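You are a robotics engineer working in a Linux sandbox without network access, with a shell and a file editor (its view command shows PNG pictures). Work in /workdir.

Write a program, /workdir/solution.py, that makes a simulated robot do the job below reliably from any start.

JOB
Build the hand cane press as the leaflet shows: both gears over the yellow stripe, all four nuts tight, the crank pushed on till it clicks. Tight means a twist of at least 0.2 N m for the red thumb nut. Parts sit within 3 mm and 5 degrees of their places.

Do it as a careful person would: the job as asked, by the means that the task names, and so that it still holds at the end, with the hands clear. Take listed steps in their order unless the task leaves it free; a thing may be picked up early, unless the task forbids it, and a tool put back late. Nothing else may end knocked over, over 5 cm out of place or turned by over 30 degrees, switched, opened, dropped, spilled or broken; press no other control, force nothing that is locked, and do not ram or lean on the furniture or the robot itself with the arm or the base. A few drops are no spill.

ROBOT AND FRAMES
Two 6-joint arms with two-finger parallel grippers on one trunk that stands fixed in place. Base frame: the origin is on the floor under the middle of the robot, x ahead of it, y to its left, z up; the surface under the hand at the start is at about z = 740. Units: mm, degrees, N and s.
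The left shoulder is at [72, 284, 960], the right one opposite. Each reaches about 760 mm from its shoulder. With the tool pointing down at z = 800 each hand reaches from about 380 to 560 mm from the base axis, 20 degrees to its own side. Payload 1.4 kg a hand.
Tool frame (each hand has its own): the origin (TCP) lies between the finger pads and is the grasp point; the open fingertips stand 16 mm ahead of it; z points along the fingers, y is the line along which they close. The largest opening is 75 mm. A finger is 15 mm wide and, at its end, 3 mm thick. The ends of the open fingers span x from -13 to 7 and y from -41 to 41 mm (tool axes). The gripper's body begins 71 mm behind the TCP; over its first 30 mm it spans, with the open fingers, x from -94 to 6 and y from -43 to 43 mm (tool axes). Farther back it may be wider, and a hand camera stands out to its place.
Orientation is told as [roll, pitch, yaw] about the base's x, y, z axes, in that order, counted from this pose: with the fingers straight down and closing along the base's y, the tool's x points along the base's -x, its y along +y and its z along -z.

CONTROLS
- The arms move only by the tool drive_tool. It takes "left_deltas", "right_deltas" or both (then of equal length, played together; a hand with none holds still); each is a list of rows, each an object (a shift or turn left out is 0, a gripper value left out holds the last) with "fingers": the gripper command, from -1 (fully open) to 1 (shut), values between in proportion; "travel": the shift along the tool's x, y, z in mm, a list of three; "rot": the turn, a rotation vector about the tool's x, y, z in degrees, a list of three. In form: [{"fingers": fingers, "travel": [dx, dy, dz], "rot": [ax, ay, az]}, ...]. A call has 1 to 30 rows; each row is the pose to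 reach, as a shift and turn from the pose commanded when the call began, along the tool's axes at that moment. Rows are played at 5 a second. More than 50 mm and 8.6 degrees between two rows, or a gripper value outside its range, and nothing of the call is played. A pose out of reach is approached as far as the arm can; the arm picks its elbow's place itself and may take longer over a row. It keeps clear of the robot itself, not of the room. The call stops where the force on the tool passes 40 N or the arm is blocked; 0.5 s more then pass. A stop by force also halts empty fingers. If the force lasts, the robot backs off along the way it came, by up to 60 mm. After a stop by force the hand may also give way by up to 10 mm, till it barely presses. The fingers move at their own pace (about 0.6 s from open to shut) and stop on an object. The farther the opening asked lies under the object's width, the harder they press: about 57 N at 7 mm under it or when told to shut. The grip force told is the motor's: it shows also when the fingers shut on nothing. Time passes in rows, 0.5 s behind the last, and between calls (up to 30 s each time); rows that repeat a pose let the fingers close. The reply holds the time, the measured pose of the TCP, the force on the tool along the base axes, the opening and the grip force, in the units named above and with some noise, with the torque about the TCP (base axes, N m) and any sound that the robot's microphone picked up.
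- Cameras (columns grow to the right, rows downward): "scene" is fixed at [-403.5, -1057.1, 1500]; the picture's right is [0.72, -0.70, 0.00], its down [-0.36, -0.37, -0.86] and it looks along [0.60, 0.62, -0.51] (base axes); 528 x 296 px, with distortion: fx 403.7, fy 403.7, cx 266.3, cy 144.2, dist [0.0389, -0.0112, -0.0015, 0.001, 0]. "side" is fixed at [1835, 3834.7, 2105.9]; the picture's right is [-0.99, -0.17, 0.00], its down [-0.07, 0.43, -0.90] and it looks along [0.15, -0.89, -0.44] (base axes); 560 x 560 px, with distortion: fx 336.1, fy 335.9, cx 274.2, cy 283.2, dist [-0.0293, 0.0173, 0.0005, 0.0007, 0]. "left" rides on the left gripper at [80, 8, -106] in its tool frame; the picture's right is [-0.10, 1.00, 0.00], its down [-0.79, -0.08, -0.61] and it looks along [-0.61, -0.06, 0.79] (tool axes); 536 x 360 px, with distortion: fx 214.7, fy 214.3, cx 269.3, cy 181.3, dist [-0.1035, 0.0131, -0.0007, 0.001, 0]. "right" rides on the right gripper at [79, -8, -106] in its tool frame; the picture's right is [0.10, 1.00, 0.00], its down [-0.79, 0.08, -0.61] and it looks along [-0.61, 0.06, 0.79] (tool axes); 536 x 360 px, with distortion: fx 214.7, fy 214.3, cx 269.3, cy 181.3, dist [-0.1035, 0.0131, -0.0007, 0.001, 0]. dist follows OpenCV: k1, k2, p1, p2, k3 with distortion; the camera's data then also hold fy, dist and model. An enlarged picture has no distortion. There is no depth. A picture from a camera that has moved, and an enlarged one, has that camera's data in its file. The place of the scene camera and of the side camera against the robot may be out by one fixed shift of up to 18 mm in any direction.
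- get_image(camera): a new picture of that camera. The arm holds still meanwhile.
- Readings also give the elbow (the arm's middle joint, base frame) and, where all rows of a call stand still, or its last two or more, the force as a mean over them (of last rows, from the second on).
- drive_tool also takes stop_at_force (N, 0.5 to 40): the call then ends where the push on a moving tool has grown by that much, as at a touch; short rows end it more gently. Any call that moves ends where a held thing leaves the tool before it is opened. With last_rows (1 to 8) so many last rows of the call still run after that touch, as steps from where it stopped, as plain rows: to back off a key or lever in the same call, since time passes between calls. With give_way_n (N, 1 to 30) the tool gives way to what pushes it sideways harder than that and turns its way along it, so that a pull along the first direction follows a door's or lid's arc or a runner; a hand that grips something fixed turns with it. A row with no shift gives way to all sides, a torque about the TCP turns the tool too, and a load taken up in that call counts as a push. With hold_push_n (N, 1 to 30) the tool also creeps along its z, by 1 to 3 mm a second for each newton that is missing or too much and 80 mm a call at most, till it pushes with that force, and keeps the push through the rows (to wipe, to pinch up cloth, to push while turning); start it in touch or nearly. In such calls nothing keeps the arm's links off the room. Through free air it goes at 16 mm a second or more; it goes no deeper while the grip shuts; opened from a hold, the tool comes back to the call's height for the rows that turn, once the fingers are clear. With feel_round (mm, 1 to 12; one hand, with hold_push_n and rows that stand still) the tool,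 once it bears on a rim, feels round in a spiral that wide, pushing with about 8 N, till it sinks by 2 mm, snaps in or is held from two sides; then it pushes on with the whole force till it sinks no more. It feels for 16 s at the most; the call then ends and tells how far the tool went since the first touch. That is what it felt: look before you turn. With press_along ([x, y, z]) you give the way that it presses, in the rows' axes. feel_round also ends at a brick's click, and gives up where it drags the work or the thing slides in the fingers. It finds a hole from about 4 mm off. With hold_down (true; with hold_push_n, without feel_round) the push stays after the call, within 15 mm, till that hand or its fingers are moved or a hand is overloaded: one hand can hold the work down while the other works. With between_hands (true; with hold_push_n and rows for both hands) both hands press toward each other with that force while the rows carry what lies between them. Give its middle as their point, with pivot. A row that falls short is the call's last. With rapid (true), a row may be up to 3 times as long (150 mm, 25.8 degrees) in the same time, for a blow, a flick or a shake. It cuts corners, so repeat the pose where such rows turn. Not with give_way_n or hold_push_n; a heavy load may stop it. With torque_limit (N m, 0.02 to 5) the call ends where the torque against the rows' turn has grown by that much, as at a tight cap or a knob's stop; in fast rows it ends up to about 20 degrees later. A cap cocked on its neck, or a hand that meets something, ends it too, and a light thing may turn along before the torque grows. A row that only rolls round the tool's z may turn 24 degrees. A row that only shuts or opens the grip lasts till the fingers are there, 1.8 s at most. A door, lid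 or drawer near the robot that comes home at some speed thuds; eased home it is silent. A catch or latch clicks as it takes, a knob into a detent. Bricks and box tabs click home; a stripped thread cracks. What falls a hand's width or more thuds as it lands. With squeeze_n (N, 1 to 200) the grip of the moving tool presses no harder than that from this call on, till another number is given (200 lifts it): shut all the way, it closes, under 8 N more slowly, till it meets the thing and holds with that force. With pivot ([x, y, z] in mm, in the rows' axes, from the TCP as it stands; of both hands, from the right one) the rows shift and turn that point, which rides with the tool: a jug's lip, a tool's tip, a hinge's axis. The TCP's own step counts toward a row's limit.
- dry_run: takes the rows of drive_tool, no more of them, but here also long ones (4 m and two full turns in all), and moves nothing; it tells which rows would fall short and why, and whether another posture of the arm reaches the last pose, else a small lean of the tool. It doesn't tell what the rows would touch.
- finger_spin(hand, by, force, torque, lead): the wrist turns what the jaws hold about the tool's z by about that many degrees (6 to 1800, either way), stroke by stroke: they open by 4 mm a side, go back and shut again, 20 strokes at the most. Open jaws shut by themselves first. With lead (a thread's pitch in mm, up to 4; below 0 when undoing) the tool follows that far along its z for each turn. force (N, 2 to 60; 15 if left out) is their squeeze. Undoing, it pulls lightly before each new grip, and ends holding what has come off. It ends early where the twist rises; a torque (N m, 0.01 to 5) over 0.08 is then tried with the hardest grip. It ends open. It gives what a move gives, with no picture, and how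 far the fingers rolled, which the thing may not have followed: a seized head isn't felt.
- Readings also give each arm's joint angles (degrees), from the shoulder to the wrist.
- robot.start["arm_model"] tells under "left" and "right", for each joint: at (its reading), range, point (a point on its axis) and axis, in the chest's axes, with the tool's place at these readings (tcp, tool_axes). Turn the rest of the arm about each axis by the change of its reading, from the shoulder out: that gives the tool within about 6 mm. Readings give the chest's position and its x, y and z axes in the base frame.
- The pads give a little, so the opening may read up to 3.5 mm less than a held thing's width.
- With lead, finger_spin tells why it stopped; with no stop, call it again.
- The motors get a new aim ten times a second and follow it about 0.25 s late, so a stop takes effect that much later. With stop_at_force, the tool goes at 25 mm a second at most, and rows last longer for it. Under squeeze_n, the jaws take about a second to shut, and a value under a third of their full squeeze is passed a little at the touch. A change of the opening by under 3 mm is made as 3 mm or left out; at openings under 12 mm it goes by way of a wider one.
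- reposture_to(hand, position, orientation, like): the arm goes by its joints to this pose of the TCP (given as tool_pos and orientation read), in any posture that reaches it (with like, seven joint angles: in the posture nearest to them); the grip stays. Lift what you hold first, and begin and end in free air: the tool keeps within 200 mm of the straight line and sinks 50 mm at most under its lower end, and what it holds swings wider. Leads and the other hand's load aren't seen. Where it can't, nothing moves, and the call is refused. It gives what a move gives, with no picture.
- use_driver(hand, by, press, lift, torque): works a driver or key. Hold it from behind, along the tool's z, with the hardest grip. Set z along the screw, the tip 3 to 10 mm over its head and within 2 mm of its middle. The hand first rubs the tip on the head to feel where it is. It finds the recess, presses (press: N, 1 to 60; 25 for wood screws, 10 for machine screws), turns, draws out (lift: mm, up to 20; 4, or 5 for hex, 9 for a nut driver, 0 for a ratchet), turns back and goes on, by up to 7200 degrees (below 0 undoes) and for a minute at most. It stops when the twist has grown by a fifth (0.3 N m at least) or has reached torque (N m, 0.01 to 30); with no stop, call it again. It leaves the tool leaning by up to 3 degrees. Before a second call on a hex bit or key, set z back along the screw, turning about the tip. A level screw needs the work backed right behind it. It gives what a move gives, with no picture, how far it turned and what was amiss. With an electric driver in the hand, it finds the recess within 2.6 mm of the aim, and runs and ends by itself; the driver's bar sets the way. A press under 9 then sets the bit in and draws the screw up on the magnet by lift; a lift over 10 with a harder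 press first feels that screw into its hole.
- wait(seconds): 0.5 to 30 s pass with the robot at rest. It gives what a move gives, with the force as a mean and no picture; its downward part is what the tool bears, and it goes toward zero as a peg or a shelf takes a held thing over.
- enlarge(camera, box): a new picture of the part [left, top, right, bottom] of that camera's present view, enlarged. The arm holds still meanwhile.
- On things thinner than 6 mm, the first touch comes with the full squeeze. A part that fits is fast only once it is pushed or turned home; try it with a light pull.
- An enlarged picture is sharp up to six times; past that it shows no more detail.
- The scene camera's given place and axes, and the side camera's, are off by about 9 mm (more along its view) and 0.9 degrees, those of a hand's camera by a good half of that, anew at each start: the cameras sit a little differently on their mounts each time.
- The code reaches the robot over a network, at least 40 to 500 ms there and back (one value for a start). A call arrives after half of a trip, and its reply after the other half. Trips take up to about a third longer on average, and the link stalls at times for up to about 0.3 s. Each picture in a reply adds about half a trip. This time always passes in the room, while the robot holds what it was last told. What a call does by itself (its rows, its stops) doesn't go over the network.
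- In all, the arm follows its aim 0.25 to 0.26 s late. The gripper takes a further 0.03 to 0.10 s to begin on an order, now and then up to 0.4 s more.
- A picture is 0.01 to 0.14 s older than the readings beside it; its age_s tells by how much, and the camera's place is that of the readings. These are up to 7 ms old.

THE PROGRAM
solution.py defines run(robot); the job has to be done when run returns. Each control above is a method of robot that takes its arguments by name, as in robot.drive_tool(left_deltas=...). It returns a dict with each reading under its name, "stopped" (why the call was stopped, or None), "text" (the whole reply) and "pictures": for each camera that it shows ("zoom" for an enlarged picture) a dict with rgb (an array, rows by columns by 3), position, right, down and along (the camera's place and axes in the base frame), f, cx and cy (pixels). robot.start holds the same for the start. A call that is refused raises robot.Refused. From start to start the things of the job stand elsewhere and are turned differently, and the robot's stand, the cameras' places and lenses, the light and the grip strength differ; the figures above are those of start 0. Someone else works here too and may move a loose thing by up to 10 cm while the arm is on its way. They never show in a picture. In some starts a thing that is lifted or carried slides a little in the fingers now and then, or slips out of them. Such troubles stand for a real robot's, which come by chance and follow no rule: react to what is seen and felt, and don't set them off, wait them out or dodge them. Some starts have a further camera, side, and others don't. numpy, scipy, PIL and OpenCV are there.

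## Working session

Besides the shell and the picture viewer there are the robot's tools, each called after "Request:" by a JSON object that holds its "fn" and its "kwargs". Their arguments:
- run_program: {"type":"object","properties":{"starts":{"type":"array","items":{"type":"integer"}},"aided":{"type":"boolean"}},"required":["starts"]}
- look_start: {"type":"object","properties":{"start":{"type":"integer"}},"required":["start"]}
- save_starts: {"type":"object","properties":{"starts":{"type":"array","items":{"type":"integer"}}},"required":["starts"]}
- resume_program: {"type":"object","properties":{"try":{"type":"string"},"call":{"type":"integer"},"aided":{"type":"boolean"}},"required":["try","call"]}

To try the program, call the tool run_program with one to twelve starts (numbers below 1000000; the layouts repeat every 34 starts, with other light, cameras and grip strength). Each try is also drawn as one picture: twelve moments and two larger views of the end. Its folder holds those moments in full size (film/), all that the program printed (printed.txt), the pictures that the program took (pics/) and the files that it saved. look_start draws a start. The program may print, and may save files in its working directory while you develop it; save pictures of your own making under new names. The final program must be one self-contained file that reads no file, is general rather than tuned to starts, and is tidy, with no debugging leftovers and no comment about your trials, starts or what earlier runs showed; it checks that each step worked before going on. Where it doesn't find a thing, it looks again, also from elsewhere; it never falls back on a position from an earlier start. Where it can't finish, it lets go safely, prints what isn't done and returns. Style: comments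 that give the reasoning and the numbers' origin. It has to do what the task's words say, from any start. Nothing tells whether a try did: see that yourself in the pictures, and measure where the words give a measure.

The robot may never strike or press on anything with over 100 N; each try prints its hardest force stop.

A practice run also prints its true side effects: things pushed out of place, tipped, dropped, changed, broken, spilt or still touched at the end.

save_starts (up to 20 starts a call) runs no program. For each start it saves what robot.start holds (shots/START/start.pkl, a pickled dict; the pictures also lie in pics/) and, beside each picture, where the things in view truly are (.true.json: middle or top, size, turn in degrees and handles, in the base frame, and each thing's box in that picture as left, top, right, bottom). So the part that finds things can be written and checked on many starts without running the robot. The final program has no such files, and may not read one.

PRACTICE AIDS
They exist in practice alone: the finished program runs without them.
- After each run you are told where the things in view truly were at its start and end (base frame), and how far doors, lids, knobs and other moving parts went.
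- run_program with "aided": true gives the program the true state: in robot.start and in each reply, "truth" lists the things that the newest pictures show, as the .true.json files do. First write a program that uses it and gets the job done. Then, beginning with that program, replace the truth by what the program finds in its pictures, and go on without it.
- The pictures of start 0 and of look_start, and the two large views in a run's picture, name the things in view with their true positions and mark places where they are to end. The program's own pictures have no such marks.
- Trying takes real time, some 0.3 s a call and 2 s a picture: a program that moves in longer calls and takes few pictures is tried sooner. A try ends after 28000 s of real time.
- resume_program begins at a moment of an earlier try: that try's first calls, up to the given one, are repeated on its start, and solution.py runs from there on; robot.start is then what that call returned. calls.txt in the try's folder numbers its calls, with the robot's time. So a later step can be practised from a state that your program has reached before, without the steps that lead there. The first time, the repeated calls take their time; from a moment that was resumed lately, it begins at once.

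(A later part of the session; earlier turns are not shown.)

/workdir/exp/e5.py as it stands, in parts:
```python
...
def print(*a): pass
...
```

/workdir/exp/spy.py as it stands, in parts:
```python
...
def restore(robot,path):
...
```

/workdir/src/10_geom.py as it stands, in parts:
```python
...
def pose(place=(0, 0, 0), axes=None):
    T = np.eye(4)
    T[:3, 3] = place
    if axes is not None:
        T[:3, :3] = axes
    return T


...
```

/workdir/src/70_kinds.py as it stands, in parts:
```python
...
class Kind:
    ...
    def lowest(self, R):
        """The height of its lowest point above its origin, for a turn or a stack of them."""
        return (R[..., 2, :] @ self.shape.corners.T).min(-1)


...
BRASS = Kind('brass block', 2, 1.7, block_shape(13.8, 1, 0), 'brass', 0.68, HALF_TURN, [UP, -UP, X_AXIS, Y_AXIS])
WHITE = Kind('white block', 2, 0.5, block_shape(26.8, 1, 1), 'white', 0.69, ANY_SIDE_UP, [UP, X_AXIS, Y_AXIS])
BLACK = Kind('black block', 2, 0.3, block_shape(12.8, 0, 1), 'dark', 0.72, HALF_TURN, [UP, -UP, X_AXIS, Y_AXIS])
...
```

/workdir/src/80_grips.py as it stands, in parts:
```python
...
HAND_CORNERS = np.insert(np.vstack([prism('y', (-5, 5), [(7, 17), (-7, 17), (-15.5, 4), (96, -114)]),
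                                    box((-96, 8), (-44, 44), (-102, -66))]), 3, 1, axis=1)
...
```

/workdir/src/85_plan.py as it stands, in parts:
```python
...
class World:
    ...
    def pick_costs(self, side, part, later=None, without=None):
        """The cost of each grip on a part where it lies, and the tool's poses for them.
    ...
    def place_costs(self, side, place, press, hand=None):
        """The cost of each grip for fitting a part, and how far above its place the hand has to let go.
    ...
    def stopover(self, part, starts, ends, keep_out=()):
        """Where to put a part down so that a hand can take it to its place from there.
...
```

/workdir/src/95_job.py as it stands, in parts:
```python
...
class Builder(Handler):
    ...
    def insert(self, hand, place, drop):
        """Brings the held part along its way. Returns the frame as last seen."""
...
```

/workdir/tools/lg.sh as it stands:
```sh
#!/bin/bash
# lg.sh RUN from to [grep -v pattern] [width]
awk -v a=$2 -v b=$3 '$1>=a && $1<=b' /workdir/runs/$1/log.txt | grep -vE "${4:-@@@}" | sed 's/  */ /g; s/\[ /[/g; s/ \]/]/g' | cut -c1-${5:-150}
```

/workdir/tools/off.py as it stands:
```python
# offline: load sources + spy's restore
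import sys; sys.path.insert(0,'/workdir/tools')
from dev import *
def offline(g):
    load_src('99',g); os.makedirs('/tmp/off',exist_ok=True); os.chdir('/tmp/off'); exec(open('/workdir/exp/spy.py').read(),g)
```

View /workdir/view/a.png

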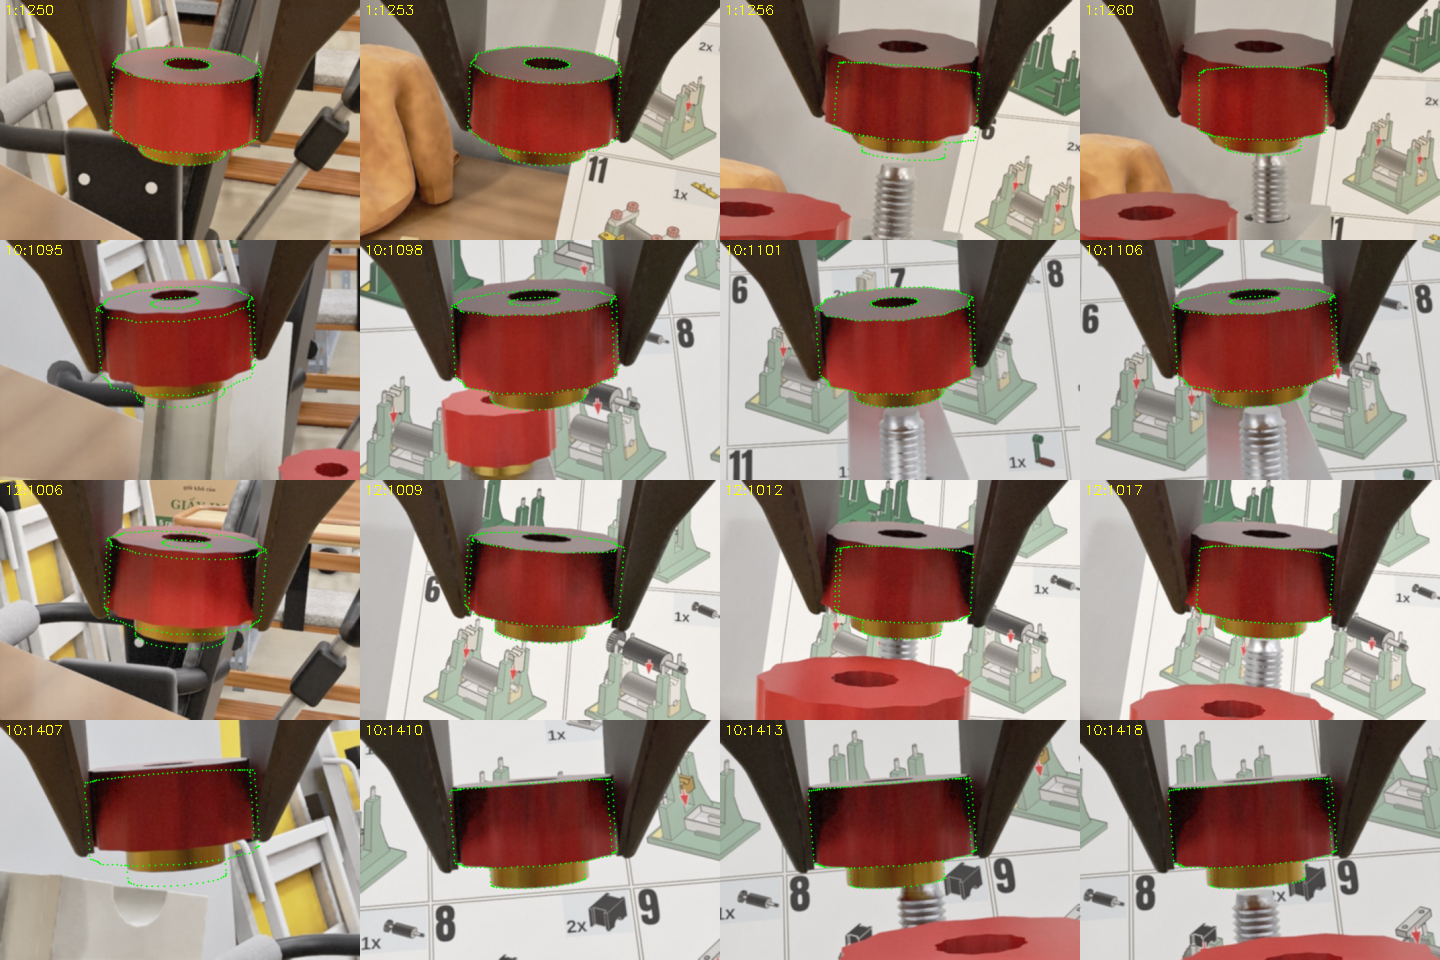

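```bash
cd /workdir; tools/lg.sh 024_start4 354 410 "likeness|fit |check_hold|glide|settle|let_go|grip|inspect" 150 | head -36; cat > /tmp/a.py <<'E'
import sys; sys.path.insert(0,'/workdir/tools')
from off import *
offline(globals())
for st,ck in ((4,'s2_0'),(4,'s2_1'),(12,'s2_0'),(12,'s2_1')):
    job=restore(None,f'/workdir/runs/024_start{st}/ck/{ck}.pkl'); w=job.world
    p=[p for p in w.parts if p.kind is BRASS and not p.fitted][0]
    places=[pl for pl in job.steps[2] if pl.part is None]
    ends={s:np.min([w.place_costs(s,pl,w.press)[0] for pl in places],axis=0) for s in (1,-1)}
    print(st,ck,p.middle,'up',p.pose[2,:3],'press',w.press[:3,3],places[0].pose[:3,3],{s:(ends[s].min(),(ends[s]<np.inf).sum()) for s in ends})
    starts={s:w.pick_costs(s,p)[0] for s in (1,-1)}
    r=w.stopover(p,starts,ends); print(r[0],r[1],r[2][:3,3],r[2][2,:3], {s:starts[s].min() for s in starts})
E
python3 /tmp/a.py
```

```text
 354 VERIFY brass block [0. 0. -0. 0. 0. 0.]
 354 verify -> (0.00,0.00)
 354 fit_part -> None
 354 TRUTH [439.0, 42.0] -89.00 juice[0,-1,28]y1t0 pulp[0,-3,29]y1t0 brass[64,1,59]y0t0
 354 CHECKPOINT s2_0 call 354 t 559.30 cpu 28.56 rss 432 22:28:29
 354 empty_hands
 354 empty_hands -> None
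 354 fit_part (brass block>[64. 0. 58.5],brass block>[-64. 0. 58.5])
 354 fetch (brass block>[-64. 0. 58.5])
 354 move brass block@[562.1 -138.9 760.7] .
 354 take brass block@[562.1 -138.9 760.7] -1 .
 355 right arch [11.1 40.8 90.6 12.7 -28.9 -33.1] miss [1.5 1.5 1.2 -0.2 -0.1 -0.2] dq [0.25, 0.08, -0.47, 0.18, 0.47, 0.24]
 363 take -> (187,0)
 363 put_down right T[611.8 -4.5 752.6]
 364 right arch [26.1 50.5 89. -20.2 -8.3 -4.2] miss [0.4 1.5 4. 0.2 -0.4 0.5] dq [0.02, -0.33, -0.08, 0.01, -0.4, -0.24]
 370 put_down -> None
 370 move -> True
 370 move brass block@[613.3 -4.2 752.7] .
 370 take brass block@[613.3 -4.2 752.7] -1 .
 371 right arch [27. 59.4 60.6 15.3 -6.1 -6.3] miss [-0.8 -0.6 2.9 -0.2 -0.5 -0.] dq [0.1, -0.82, 1.09, -0.6, 0.4, -0.21]
 377 take -> (185,0)
 377 put_down right T[611.8 -4.5 752.6]
 378 right arch [26.7 59. 60.6 15.9 -7.3 -6.7] miss [-3.8 -0.4 -3.5 -0.3 0.6 0.4] dq [0.09, -0.1, 0.62, 0.22, -0.2, -0.19]
 384 put_down -> None
 384 move -> True
 384 move brass block@[614.2 -3.2 752.7] .
 384 take brass block@[614.2 -3.2 752.7] -1 .
 385 right arch [26.9 59.5 60.4 15. -6.4 -6.3] miss [-0.2 -0.1 3.4 -0.2 -0.4 0.3] dq [0.05, -0.51, 0.29, 0.02, 0.08, -0.42]
 386 recognise brass block 0.67
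 391 take -> (185,0)
 391 put_down right T[611.8 -4.5 752.6]
 392 right arch [26.6 50.7 88.8 -21.1 -6.9 -5.] miss [-0. 0.5 -2.3 -0.2 0.1 -0.] dq [0.08, 0.34, -0.19, 0.01, 0.15, -0.03]
 398 put_down -> None
 398 move -> True
 398 move brass block@[615.5 -2. 752.9] .
 398 take brass block@[615.5 -2. 752.9] -1 .
4 s2_0 [ 562.1 -138.9  760.7] up [ 1. -0. -0.] press [439.2  31.7 740. ] [-64.    0.   58.5] {1: (np.float64(3.7213424718293675), np.int64(28)), -1: (np.float64(1.4538556737853052), np.int64(23))}
87.5739348758846 -1 [611.8  -4.5 752.6] [1. 0. 0.] {1: np.float64(inf), -1: np.float64(0.07051417374574485)}
4 s2_1 [614.8  -2.9 752.8] up [1. 0. 0.] press [439.2  31.7 740. ] [-64.    0.   58.5] {1: (np.float64(3.7213424718293675), np.int64(28)), -1: (np.float64(1.4538556737853052), np.int64(23))}
86.51334641163241 -1 [611.8  -4.5 752.6] [1. 0. 0.] {1: np.float64(21.817370142268153), -1: np.float64(0.38111792326600347)}
12 s2_0 [ 478.7 -416.9  752.7] up [ 1. -0.  0.] press [437.3   1.3 740. ] [-64.    0.   58.5] {1: (np.float64(3.1682967952605274), np.int64(29)), -1: (np.float64(1.4538556737853052), np.int64(26))}
89.58426518305808 -1 [605.7 -54.7 752.6] [1. 0. 0.] {1: np.float64(inf), -1: np.float64(1.3541811657682571e-09)}
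12 s2_1 [604.8 -55.2 752.7] up [1. 0. 0.] press [437.3   1.3 740. ] [-64.    0.   58.5] {1: (np.float64(3.1682967952605274), np.int64(29)), -1: (np.float64(1.4538556737853052), np.int64(26))}
91.37141648286796 -1 [605.7 -54.7 752.6] [1. 0. 0.] {1: np.float64(inf), -1: np.float64(2.126107444208238)}
```

```bash
cd /workdir; cat tools/plan_test.py | head -70; cat > /tmp/a.py <<'E'
import sys; sys.path.insert(0,'/workdir/tools')
from off import *
offline(globals())
for kind in (BRASS,WHITE,BLACK):
  print(kind.name,len(kind.grips))
  ok={}
  for r,R in enumerate(kind.rests):
    T=pose((500,0,740-kind.lowest(R)),R); tools=T@kind.grips
    ok[r]=((tools[...,2,2]<-0.15)&(np.abs(tools[...,2,1])<0.9)&((tools[...,2,:]@HAND_CORNERS.T).min(-1)>740)).any(1)
  print([R[2].round() for R in kind.rests]); print(np.array([[ (ok[a]&ok[b]).sum() for a in ok] for b in ok]))
E
python3 /tmp/a.py
```

```text
import sys; sys.path.insert(0,'/workdir/tools')
from dev import *
t=time.time(); load_src('85',globals()); print('load',time.time()-t,len(HAND_SAMPLES),[(k.name,k.grips.shape[:2]) for k in KINDS])
K={k.name:k for k in KINDS+[LONG]}
def world(r):
    table,boards,F,parts=pickle.load(open(f'/workdir/runs/{r}/world.pkl','rb'))
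    G=Ground.__new__(Ground); G.bench,G.table,G.boards=F,table,boards
    G.cells=apply(F,np.stack(np.meshgrid(np.arange(-570, 570, 3.), np.arange(-390, 240, 3.), [4.]), -1)[:, :, 0])
    W=World(F,G); W.parts=[Part(K[n],T) for n,T in parts]; W.fixtures=[(CRADLES,p.pose) for p in W.parts if p.kind in(SHORT,LONG)]
    for p in W.parts:
        if p.kind not in (SHORT,LONG):
            low=p.pose[2,3]+p.kind.lowest(p.pose[:3,:3]); g=G.height(apply(p.pose,p.kind.shape.corners)); p.pose[2,3]-=(apply(p.pose,p.kind.shape.corners)[:,2]-g).min()
    return W
def desc(T,F):
    L=inv(F)@T; return f"tilt{np.degrees(np.arccos(-T[2,2])):.0f} x{L[:3,0].round(1)}"
def simulate(W,verbose=False):
    steps=leaflet()
    for step in steps:
        for n in range(1 if step[0].kind is CRANK else len(step)):
            places=step if step[0].kind is CRANK else [p for p in step if p.part is None]; kind=step[0].kind; t=time.time()
            plans={s:np.array([W.place_costs(s,p,W.press) for p in places]) for s in(1,-1)}; E={s:p[:,0].min(0) for s,p in plans.items()}; msg=''
            cand=[p for p in W.parts if p.kind is kind and not p.fitted]
            if not cand: print(kind.name,'missing'); continue
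            for hop in range(4):
                ST={(p,s):W.pick_costs(s,p)[0] for p in cand for s in(1,-1)}
                D={k:v.min(1)+E[k[1]].min(1)+kind.grip_costs for k,v in ST.items()}; p,s=min(D,key=lambda k:D[k].min()); c=D[p,s].min()
                if c<np.inf: break
                p=min(cand,key=lambda p:min(ST[p,s].min() for s in(1,-1))); st=W.stopover(p,{s:ST[p,s] for s in E},E)
                msg+=f' | at {p.middle.round()} up {p.pose[2,:3].round(1)} start '+' '.join(f'{ST[p,s].min():.1f}/{W.table_costs(s,kind,p.pose@kind.grips,[]).min():.1f}/{W.reach_costs(s,p.pose@kind.grips).min():.1f}' for s in(1,-1))+(f' stop {st[0]:.1f} side{st[1]} at{st[2][:3,3].round()}' if st else ' NONE')
                if not st: break
                p.pose=st[2]
            place=places[0]
            if c<np.inf:
                i=D[p,s].argmin(); j=E[s][i].argmin(); k=plans[s][:,0,i,j].argmin(); place=places[k]
                msg+=f' | direct {c:.1f} side{s} drop{plans[s][k,1,i,j]:.0f} {kind.grips[i,j][:3,3].round()} '+desc(W.press@place.pose@kind.grips[i,j],W.press)+(f' spin{rotvec(place.pose[:3,:3])[0]:.0f}' if kind is CRANK else '')
            p.fitted=True; p.pose=place.pose; place.part=p
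            if kind is NUT:
                o=[(W.strokes(s,place,next(pinches((0,0,3),Y_AXIS,-UP,26,[a],[9]))[0]).max(),s,a) for s in(1,-1) for a in range(-40,41,5)]
                o=max(o,key=lambda o:min(o[0],200)-abs(o[2])); msg+=f' stroke {o}'
                if o[0]<120: msg+=' start'
            if verbose or 'start' in msg or c>14 or kind is CRANK: print(f'{kind.name:12s}{place.pose[:2,3]} t{time.time()-t:.1f} goal',' '.join(f'{E[s].min():.1f}' for s in E),msg,flush=True)
if __name__=='__main__':
  for r in sys.argv[1:]:
    if r=='-v': continue
    W=world(r); F=W.press; d=np.clip(F[0,3]-435,0,175); W.press=F@shift(y=-d); print('==',r,W.press[:2,3]); simulate(W,'-v' in sys.argv)
brass block 204
[array([0., 0., 1.]), array([ 0.,  0., -1.]), array([1., 0., 0.]), array([0., 1., 0.])]
[[42  0  0  9]
 [ 0 22  0  5]
 [ 0  0 28  0]
 [ 9  5  0 82]]
white block 175
[array([0., 0., 1.]), array([1., 0., 0.]), array([0., 1., 0.])]
[[83  6 22]
 [ 6 28  0]
 [22  0 81]]
black block 198
[array([0., 0., 1.]), array([ 0.,  0., -1.]), array([1., 0., 0.]), array([0., 1., 0.])]
[[32  0  0  8]
 [ 0 20  0  5]
 [ 0  0 28  0]
 [ 8  5  0 82]]
```

```bash
cd /workdir; wc -l src/*.py; cat src/00_head.py src/10_geom.py src/30_kin.py src/60_hand.py
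```

```text
    10 src/00_head.py
    88 src/10_geom.py
   142 src/20_shape.py
   101 src/30_kin.py
   106 src/40_models.py
   235 src/50_vision.py
   229 src/60_hand.py
    63 src/70_kinds.py
   241 src/75_find.py
   133 src/80_grips.py
   199 src/85_plan.py
   198 src/90_bench.py
   246 src/92_handle.py
   280 src/95_job.py
  2271 total
import itertools

import cv2
import numpy as np
from scipy.optimize import least_squares
from scipy.spatial import ConvexHull
from scipy.spatial.transform import Rotation

cv2.setNumThreads(1)

# ----------------------------------------------------------------------------
# Rigid motions: 4 x 4 matrices, in mm and degrees
# ----------------------------------------------------------------------------
UP = np.array([0.0, 0.0, 1.0])


def pose(place=(0, 0, 0), axes=None):
    T = np.eye(4)
    T[:3, 3] = place
    if axes is not None:
        T[:3, :3] = axes
    return T


def rot(axis, degrees):
    """Turn matrix about 'x', 'y' or 'z'; an array of angles gives a stack of them."""
    a = np.radians(degrees)
    k = 'xyz'.index(axis)
    i, j = (k + 1) % 3, (k + 2) % 3
    R = np.zeros(np.shape(a) + (3, 3))
    R[..., k, k] = 1
    R[..., i, i] = R[..., j, j] = np.cos(a)
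    R[..., j, i] = np.sin(a)
    R[..., i, j] = -np.sin(a)
    return R


def turn(axis, degrees):
    T = np.tile(np.eye(4), np.shape(degrees) + (1, 1))
    T[..., :3, :3] = rot(axis, degrees)
    return T


def shift(x=0.0, y=0.0, z=0.0):
    return pose((x, y, z))


def from_rotvec(w):
    return cv2.Rodrigues(np.radians(np.asarray(w, float)))[0]


def rotvec(R):
    return Rotation.from_matrix(R).as_rotvec(degrees=True)


def inv(T):
    R = T[:3, :3].T
    return pose(-R @ T[:3, 3], R)


def apply(T, points):
    return np.asarray(points) @ T[:3, :3].T + T[:3, 3]


def norm(v):
    return np.sqrt(np.einsum('...i,...i', v, v))


def unit(v):
    return v / np.maximum(norm(v), 1e-9)[..., None]


def nudge(T, step):
    """T shifted by step[:3] and turned about its own origin by step[3:], both in outer axes."""
    return pose(T[:3, 3] + step[:3], from_rotvec(step[3:]) @ T[:3, :3])


def gap(A, B):
    """The step that nudges A on to B."""
    return np.r_[B[:3, 3] - A[:3, 3], rotvec(B[:3, :3] @ A[:3, :3].T)]


def line(A, B, mm, degrees):
    """Poses from after A up to B, at most mm and degrees apart."""
    step = gap(A, B)
    n = int(max(1, np.ceil(norm(step[:3]) / mm), np.ceil(norm(step[3:]) / degrees)))
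    return [nudge(A, step * k / n) for k in range(1, n + 1)]


def angle(a, b):
    return np.degrees(np.arccos(np.clip(np.sum(unit(a) * unit(b), axis=-1), -1, 1)))


def least_turn(a, b):
    """The smallest turn that takes direction a to direction b."""
    return from_rotvec(unit(np.cross(a, b)) * angle(a, b))


# ----------------------------------------------------------------------------
# Arm kinematics. Lengths and ranges are those of robot.start['arm_model'].
# Joints: shoulder yaw, shoulder pitch, elbow, wrist pitch, wrist yaw, roll.
# ----------------------------------------------------------------------------
SIDES = {'left': 1, 'right': -1}
SHOULDER_Z = 960.0
UPPER_ARM, FOREARM, FOREARM_BEND = 264.0, np.hypot(245, 60), np.arctan2(60, 245)
WRIST, HAND, TCP_OFF_AXIS = 74.0, 166.3, 44.1
TOOL_AXES = np.array([[0, 0, 1.0], [0, 1, 0], [-1, 0, 0]])
TOOL_DOWN = np.diag([-1.0, 1, -1])
LOWEST = np.array([-100.0, -60, 22, -88, -88, -118])      # the elbow is straight at 14 degrees
HIGHEST = np.array([100.0, 110, 160, 88, 88, 118])


def shoulder(side):
    return np.array([60.0, 300.0 * side, SHOULDER_Z])


def wrist_point(q):
    """Reach and height of the wrist's pitch joint, from the shoulder's pitch joint."""
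    a = np.radians(q[..., 1])
    b = a + np.radians(q[..., 2]) - FOREARM_BEND
    return UPPER_ARM * np.sin(a) + FOREARM * np.sin(b), UPPER_ARM * np.cos(a) + FOREARM * np.cos(b)


def two_links(reach, height):
    """Shoulder pitch and elbow for a wrist point; out of reach the arm is straight."""
    cosine = (reach ** 2 + height ** 2 - UPPER_ARM ** 2 - FOREARM ** 2) / (2 * UPPER_ARM * FOREARM)
    e = np.arccos(np.clip(cosine, -1, 1))
    a = np.arctan2(reach, height) - np.arctan2(FOREARM * np.sin(e), UPPER_ARM + FOREARM * np.cos(e))
    return np.degrees(a), np.degrees(e + FOREARM_BEND)


def forward(side, q):
    """Tool pose for joint angles; takes stacks too."""
    q = np.asarray(q, float)
    pitch = q[..., 1] + q[..., 2] + q[..., 3] - 90
    reach, height = wrist_point(q)
    reach, height = reach + 20 + WRIST * np.cos(np.radians(pitch)), height - WRIST * np.sin(np.radians(pitch))
    yaw = rot('z', q[..., 0])
    R = yaw @ rot('y', pitch) @ rot('z', -q[..., 4]) @ rot('x', q[..., 5]) @ TOOL_AXES
    T = np.zeros(q.shape[:-1] + (4, 4))
    T[..., :3, :3], T[..., 3, 3] = R, 1
    T[..., :3, 3] = (shoulder(side) + yaw[..., 0] * reach[..., None] + UP * height[..., None]
                     + HAND * R[..., 2] + TCP_OFF_AXIS * R[..., 0])
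    return T


def joints(side, T):
    """Joint angles for a tool pose; takes stacks too. See slack() for whether they can be had."""
    R = T[..., :3, :3]
    w = T[..., :3, 3] - HAND * R[..., 2] - TCP_OFF_AXIS * R[..., 0] - shoulder(side)
    yaw = np.degrees(np.arctan2(w[..., 1], w[..., 0]))
    R = rot('z', -yaw) @ R
    swing = -np.degrees(np.arcsin(np.clip(R[..., 1, 2], -1, 1)))
    pitch = np.arctan2(-R[..., 2, 2], R[..., 0, 2])
    a, e = two_links(norm(w[..., :2]) - 20 - WRIST * np.cos(pitch), w[..., 2] + WRIST * np.sin(pitch))
    pitch = np.degrees(pitch)
    M = rot('z', swing) @ rot('y', -pitch) @ R @ TOOL_AXES.T
    return np.stack([yaw, a, e, pitch - a - e + 90, swing, np.degrees(np.arctan2(M[..., 2, 1], M[..., 1, 1]))], -1)


def slack(q):
    """Degrees to the nearest joint limit; the elbow counts a third, as it swings fast near full reach."""
    room = np.minimum(q - LOWEST, HIGHEST - q)
    room[..., 2] /= 3
    return room.min(-1)


def sag(q):
    """How far the arm's weight bends the three pitch joints beyond their readings, in degrees.

    Each bends in step with the levers of what hangs on it; the rates come from sightings of a fixed thing.
    """
    elbow, wrist = UPPER_ARM * np.sin(np.radians(q[..., 1])), wrist_point(q)[0]
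    pitch = np.radians(q[..., 1] + q[..., 2] + q[..., 3] - 90)
    hand = (WRIST + 56 * np.cos(np.radians(q[..., 4]))) * np.cos(pitch)
    bend = np.zeros_like(q)
    bend[..., 1], bend[..., 2] = (elbow + 2 * wrist + hand) / 1800, (2 * (wrist - elbow) + hand) / 1400
    bend[..., 3] = hand / 280
    return bend


def levers(side, q, point):
    """How many mm a point (tool axes) moves along x, y and z for each degree of each joint: 6 rows."""
    T = forward(side, q + np.vstack([np.zeros(6), 0.1 * np.eye(6)]))
    places = T[:, :3, :3] @ point + T[:, :3, 3]
    return (places[1:] - places[0]) / 0.1


def raised(q, height):
    """The posture with the wrist at least this high above the shoulder, drawn in if it must be."""
    reach, now = wrist_point(q)
    if height <= now:
        return q
    out = q.copy()
    out[1:3] = two_links(min(reach, np.sqrt(495 ** 2 - height ** 2)), height)
    out[3] = np.clip(q[1:4].sum() - out[1:3].sum(), -80, 80)
    return out


# ----------------------------------------------------------------------------
# One arm with its gripper and camera. All poses here are true ones, as far as
# they are known; the motors' readings differ from them by self.error(q).
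# ----------------------------------------------------------------------------
WIDEST = 75.0
# How far each joint's aim has to lead before friction lets it move, in degrees (from the readings).
DEADBAND = np.array([0.3, 0.8, 0.65, 0.6, 0.55, 0.55])
# Shaking the aim to and fro, less each row, leaves the joints in the middle of their dead bands.
# The signs make the joints' effects on the tool partly cancel.
SHAKE = DEADBAND * (1, 1, -1, -1, 1, 1)
FADING = (2.5, -2.2, 1.9, -1.6, 1.3, -1.0, 0.7, 0.0)
GIVE = np.degrees(1 / np.array([80, 80, 80, 10, 10, 10.0]))      # degrees that a joint yields for each N m
FINGER_SHAPES = [Shape([p * (1, s, 1) for p in finger_pieces(0)], pitch=30) for s in (1, -1)]
BODY_SHAPE = Shape([box((-94, 8), (-45, 45), (-101, -65))], pitch=30)


class Mishap(Exception):
    """A try has gone wrong, but another may work."""


class Hand:
    def __init__(self, robot, name):
        self.robot, self.name, self.side, self.reply = robot, name, SIDES[name], robot.start
        self.optics = robot.start['pictures'][name]
        self.told_mount = inv(self.read_pose()) @ camera_pose(self.optics)
        self.mount = self.told_mount        # the camera in tool axes
        self.gains = np.ones(3)             # the camera's colour correction
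        self.offsets = np.zeros(6)          # true joint angles less read ones
        self.bias = np.zeros(6)             # what the aims must lead by at rest, beyond the load's share
        self.weight = 0.0                   # of the load, in N
        self.push = np.zeros(3)             # the force that the load is to press with, in N
        self.command = self.read_pose()
        self.read_q = joints(self.side, self.command)
        self.stopped = None
        self.part, self.held = None, None   # what it carries, and that part's pose in tool axes
        self.width = 0.0                    # the opening when it took that part
        self.slipped_at = None              # where it was when a part last slipped
        self.retreat = []                   # tool poses that lead out of the press, the last one first

    # -- state ---------------------------------------------------------------
    def reading(self, key):
        return np.array(self.reply[f'{self.name}_{key}'], float)

    def read_pose(self):
        axes = Rotation.from_euler('xyz', self.reading('orientation'), degrees=True).as_matrix()
        return pose(self.reading('tool_pos'), axes @ TOOL_DOWN)

    def error(self, q):
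        return self.offsets + sag(q)

    @property
    def q(self):
        return self.read_q + self.error(self.read_q)

    def droop(self, q):
        """How far the motors' aim has to lie beyond posture q to bear the load and to push there.

        The joints are soft, so this pushes straight where an aim beyond the work would bend the wrist.
        """
        force = self.weight * UP + self.push
        if not force.any():
            return self.bias
        point = 14 * UP if self.part is None else self.held[:3, 3]      # the fingertips, or the load's middle
        return self.bias + GIVE * np.degrees(levers(self.side, q, point) @ force / 1000)

    @property
    def tool(self):
        return forward(self.side, self.q)

    @property
    def opening(self):
        return float(self.reading('opening'))

    def take(self, reply, command):
        self.reply, self.stopped = reply, reply['stopped']
        self.read_q = joints(self.side, self.read_pose())
        self.command = self.read_pose() if self.stopped or command is None else command

    # -- motion --------------------------------------------------------------
    def rows(self, aims, opening=None):
        """drive_tool rows for a list of joint aims, and the command that they end at."""
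        poses = forward(self.side, np.array([q - self.error(q) + self.droop(q) for q in aims]))
        rows = [{'travel': D[:3, 3].tolist(), 'rot': rotvec(D[:3, :3]).tolist()} for D in inv(self.command) @ poses]
        if opening is not None:
            for row in rows:
                row['fingers'] = float(np.clip(1 - 2 * opening / WIDEST, -1, 1))
        return rows, poses[-1]

    def spaced(self, aims, rapid=False):
        """The aims with more put in between where a row would be too long for drive_tool."""
        last, longer = joints(self.side, self.command), 3 if rapid else 1
        last, out = last + self.error(last) - self.droop(last), []
        for q in aims:
            for n in itertools.count(1):
                steps = np.linspace(last, q, n + 1)
                T = forward(self.side, steps + [self.droop(s) for s in steps])
                if norm(np.diff(T[:, :3, 3], axis=0)).max() < 46 * longer and max(
                        norm(rotvec(a[:3, :3].T @ b[:3, :3])) for a, b in zip(T, T[1:])) < 7.9 * longer:
                    break
            out += list(steps[1:])
            last = q
        return out

    def play(self, aims, opening=None, **options):
        """Plays joint aims, one a row. False if the robot stopped on the way."""
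        aims = self.spaced(aims, options.get('rapid'))
        for i in range(0, len(aims), 30):
            rows, command = self.rows(aims[i:i + 30], opening)
            self.take(self.robot.drive_tool(**{self.name + '_deltas': rows}, **options), command)
            if self.part and (self.opening < self.width - 2.5 or 'left the tool' in str(self.stopped)):
                self.slipped_at, self.width = self.tool[:3, 3], self.opening
                raise Mishap(f'the {self.part.kind.name} slipped')
            if self.stopped:
                return False
        return True

    def led(self, path):
        """Aims for a path of joint angles: each joint that has to move is led by its dead band."""
        aims, stuck = [], self.q
        for q in path:
            moves = np.abs(q - stuck) > 0.12
            aims.append(q + DEADBAND * np.sign(q - stuck) * moves)
            stuck = np.where(moves, q, stuck)
        return aims

    def straight(self, start, end, mm=25, degrees=5):
        return joints(self.side, np.array(line(start, end, mm, degrees)))

    def glide(self, T, mm=25, opening=None, **options):
        return self.play(self.led(self.straight(self.tool, T, mm)), opening, **options)

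    def back_out(self):
        self.push = np.zeros(3)
        if self.retreat:
            corners = [self.tool] + self.retreat[::-1]
            self.play(self.led(np.vstack([self.straight(a, b, 8) for a, b in zip(corners, corners[1:])])))
            self.retreat = []

    def settle(self, T, within=1.0, tries=3, fading=FADING):
        """Brings the tool to rest at T by the readings, as near as friction allows. Returns the distance left."""
        q = joints(self.side, T)
        for _ in range(tries):
            if norm(gap(self.tool, T)[:3]) < within or not self.play([q + k * SHAKE for k in fading]):
                break
            self.bias = np.clip(self.bias + 0.4 * (q - self.q), -1, 1)
        return norm(gap(self.tool, T)[:3])

    def rattle(self, T, push, shakes=(1.5, -1.5, 1.5, -1.5, 0)):
        """Aims at T, pushes (N) and shakes: the joints don't stick, and what it holds finds a hole 2 mm off."""
        self.push = push
        self.play([joints(self.side, T) + k * SHAKE for k in shakes])
        self.push = np.zeros(3)

    def relax(self):
        """Aims where the arm stands, so that it no longer pushes or carries anything."""
        self.push, self.weight = np.zeros(3), 0.0
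        self.play([self.q] * 2)

    @staticmethod
    def squared(held, planned):
        """A part's pose in the hand once the pads have centred it and turned it square to them."""
        R = least_turn(held[:3, :3] @ planned[1, :3], Y_AXIS) @ held[:3, :3]
        pinched = inv(planned)[:3, 3]
        return pose(apply(held, pinched) * (1, 0, 1) - R @ pinched, R)

    def grip(self, opening, **options):
        """Moves the fingers alone; such a row lasts till they are there."""
        row = {'fingers': float(np.clip(1 - 2 * opening / WIDEST, -1, 1))}
        self.take(self.robot.drive_tool(**{self.name + '_deltas': [row]}, **options), self.command)

    def resync(self):
        """Gives the arm an absolute aim where it stands, so that the command is known again."""
        T = self.read_pose()
        angles = Rotation.from_matrix(T[:3, :3] @ TOOL_DOWN).as_euler('xyz', degrees=True)
        self.take(self.robot.reposture_to(hand=self.name, position=T[:3, 3].tolist(), orientation=angles.tolist()), T)

    # -- sight ---------------------------------------------------------------
    def screens(self, tool, grown=1.0):
        half = self.opening / 2
        return [(FINGER_SHAPES[0], tool @ shift(y=half), grown), (FINGER_SHAPES[1], tool @ shift(y=-half), grown),
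                (BODY_SHAPE, tool, 3.0)]

    def look(self, points=None, margin=15):
        """An enlarged picture round the points with so many mm to spare, or of the whole view."""
        size = np.array(self.optics['rgb'].shape[1::-1])
        low, high = np.zeros(2), size
        if points is not None:
            X = apply(inv(self.tool @ self.mount), np.atleast_2d(points))
            depth = np.maximum(X[:, 2:], 40)
            x = np.clip(np.vstack([(X[:, :2] + s * margin) / depth for s in (-1, 1)]), -1.5, 1.5)
            r2, (k1, k2) = np.sum(x * x, axis=1, keepdims=True), self.optics['dist'][:2]
            u = x * (1 + k1 * r2 + k2 * r2 ** 2) * self.optics['f'] + (self.optics['cx'], self.optics['cy'])
            low, high = np.clip(u.min(0), 0, size), np.clip(u.max(0), 0, size)
            half = np.maximum((high - low) / 2, (45, 30))      # six times enlarged is the most that is sharp
            middle = np.clip((low + high) / 2, half, size - half)
            low, high = middle - half, middle + half
        data = self.robot.enlarge(camera=self.name, box=[int(round(v)) for v in (*low, *high)])['pictures']['zoom']
        # The picture's own camera pose is fresher than the last reply's readings.
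        self.read_q = joints(self.side, camera_pose(data) @ inv(self.told_mount))
        tool = self.tool
        return Picture(data, tool @ self.mount, self.screens(tool), self.gains)

    def find_mount(self):
        """Learns where the camera truly sits on the hand from where it sees the fingers."""
        fingers = Shape(mirrored(finger_pieces(self.opening), 'y'))
        tool = self.tool
        picture = self.look(apply(tool, fingers.corners[fingers.corners[:, 2] > -50]), 8)
        picture.screens = [(BODY_SHAPE, tool, 3.0)]
        # The mounts are off by some 5 mm and half a degree.
        T, score, _ = fit(picture, fingers, tool, springs(4, 0.5), (24, 16, 10, 6, 4), 'dark', most=600)
        self.mount = inv(T) @ picture.camera
        return score


def drive_both(hands, aims, openings=(None, None), **options):
    """Plays a list of aims for each hand together; the shorter list waits at its end."""
    aims = [hand.spaced(a) for hand, a in zip(hands, aims)]
    count = max(len(a) for a in aims)
    aims = [a + a[-1:] * (count - len(a)) for a in aims]
    for i in range(0, count, 30):
        calls = [hand.rows(a[i:i + 30], o) for hand, a, o in zip(hands, aims, openings)]
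        reply = hands[0].robot.drive_tool(**{h.name + '_deltas': rows for h, (rows, _) in zip(hands, calls)}, **options)
        for hand, (_, command) in zip(hands, calls):
            hand.take(reply, command)
        if reply['stopped']:
            return False
    return True
```

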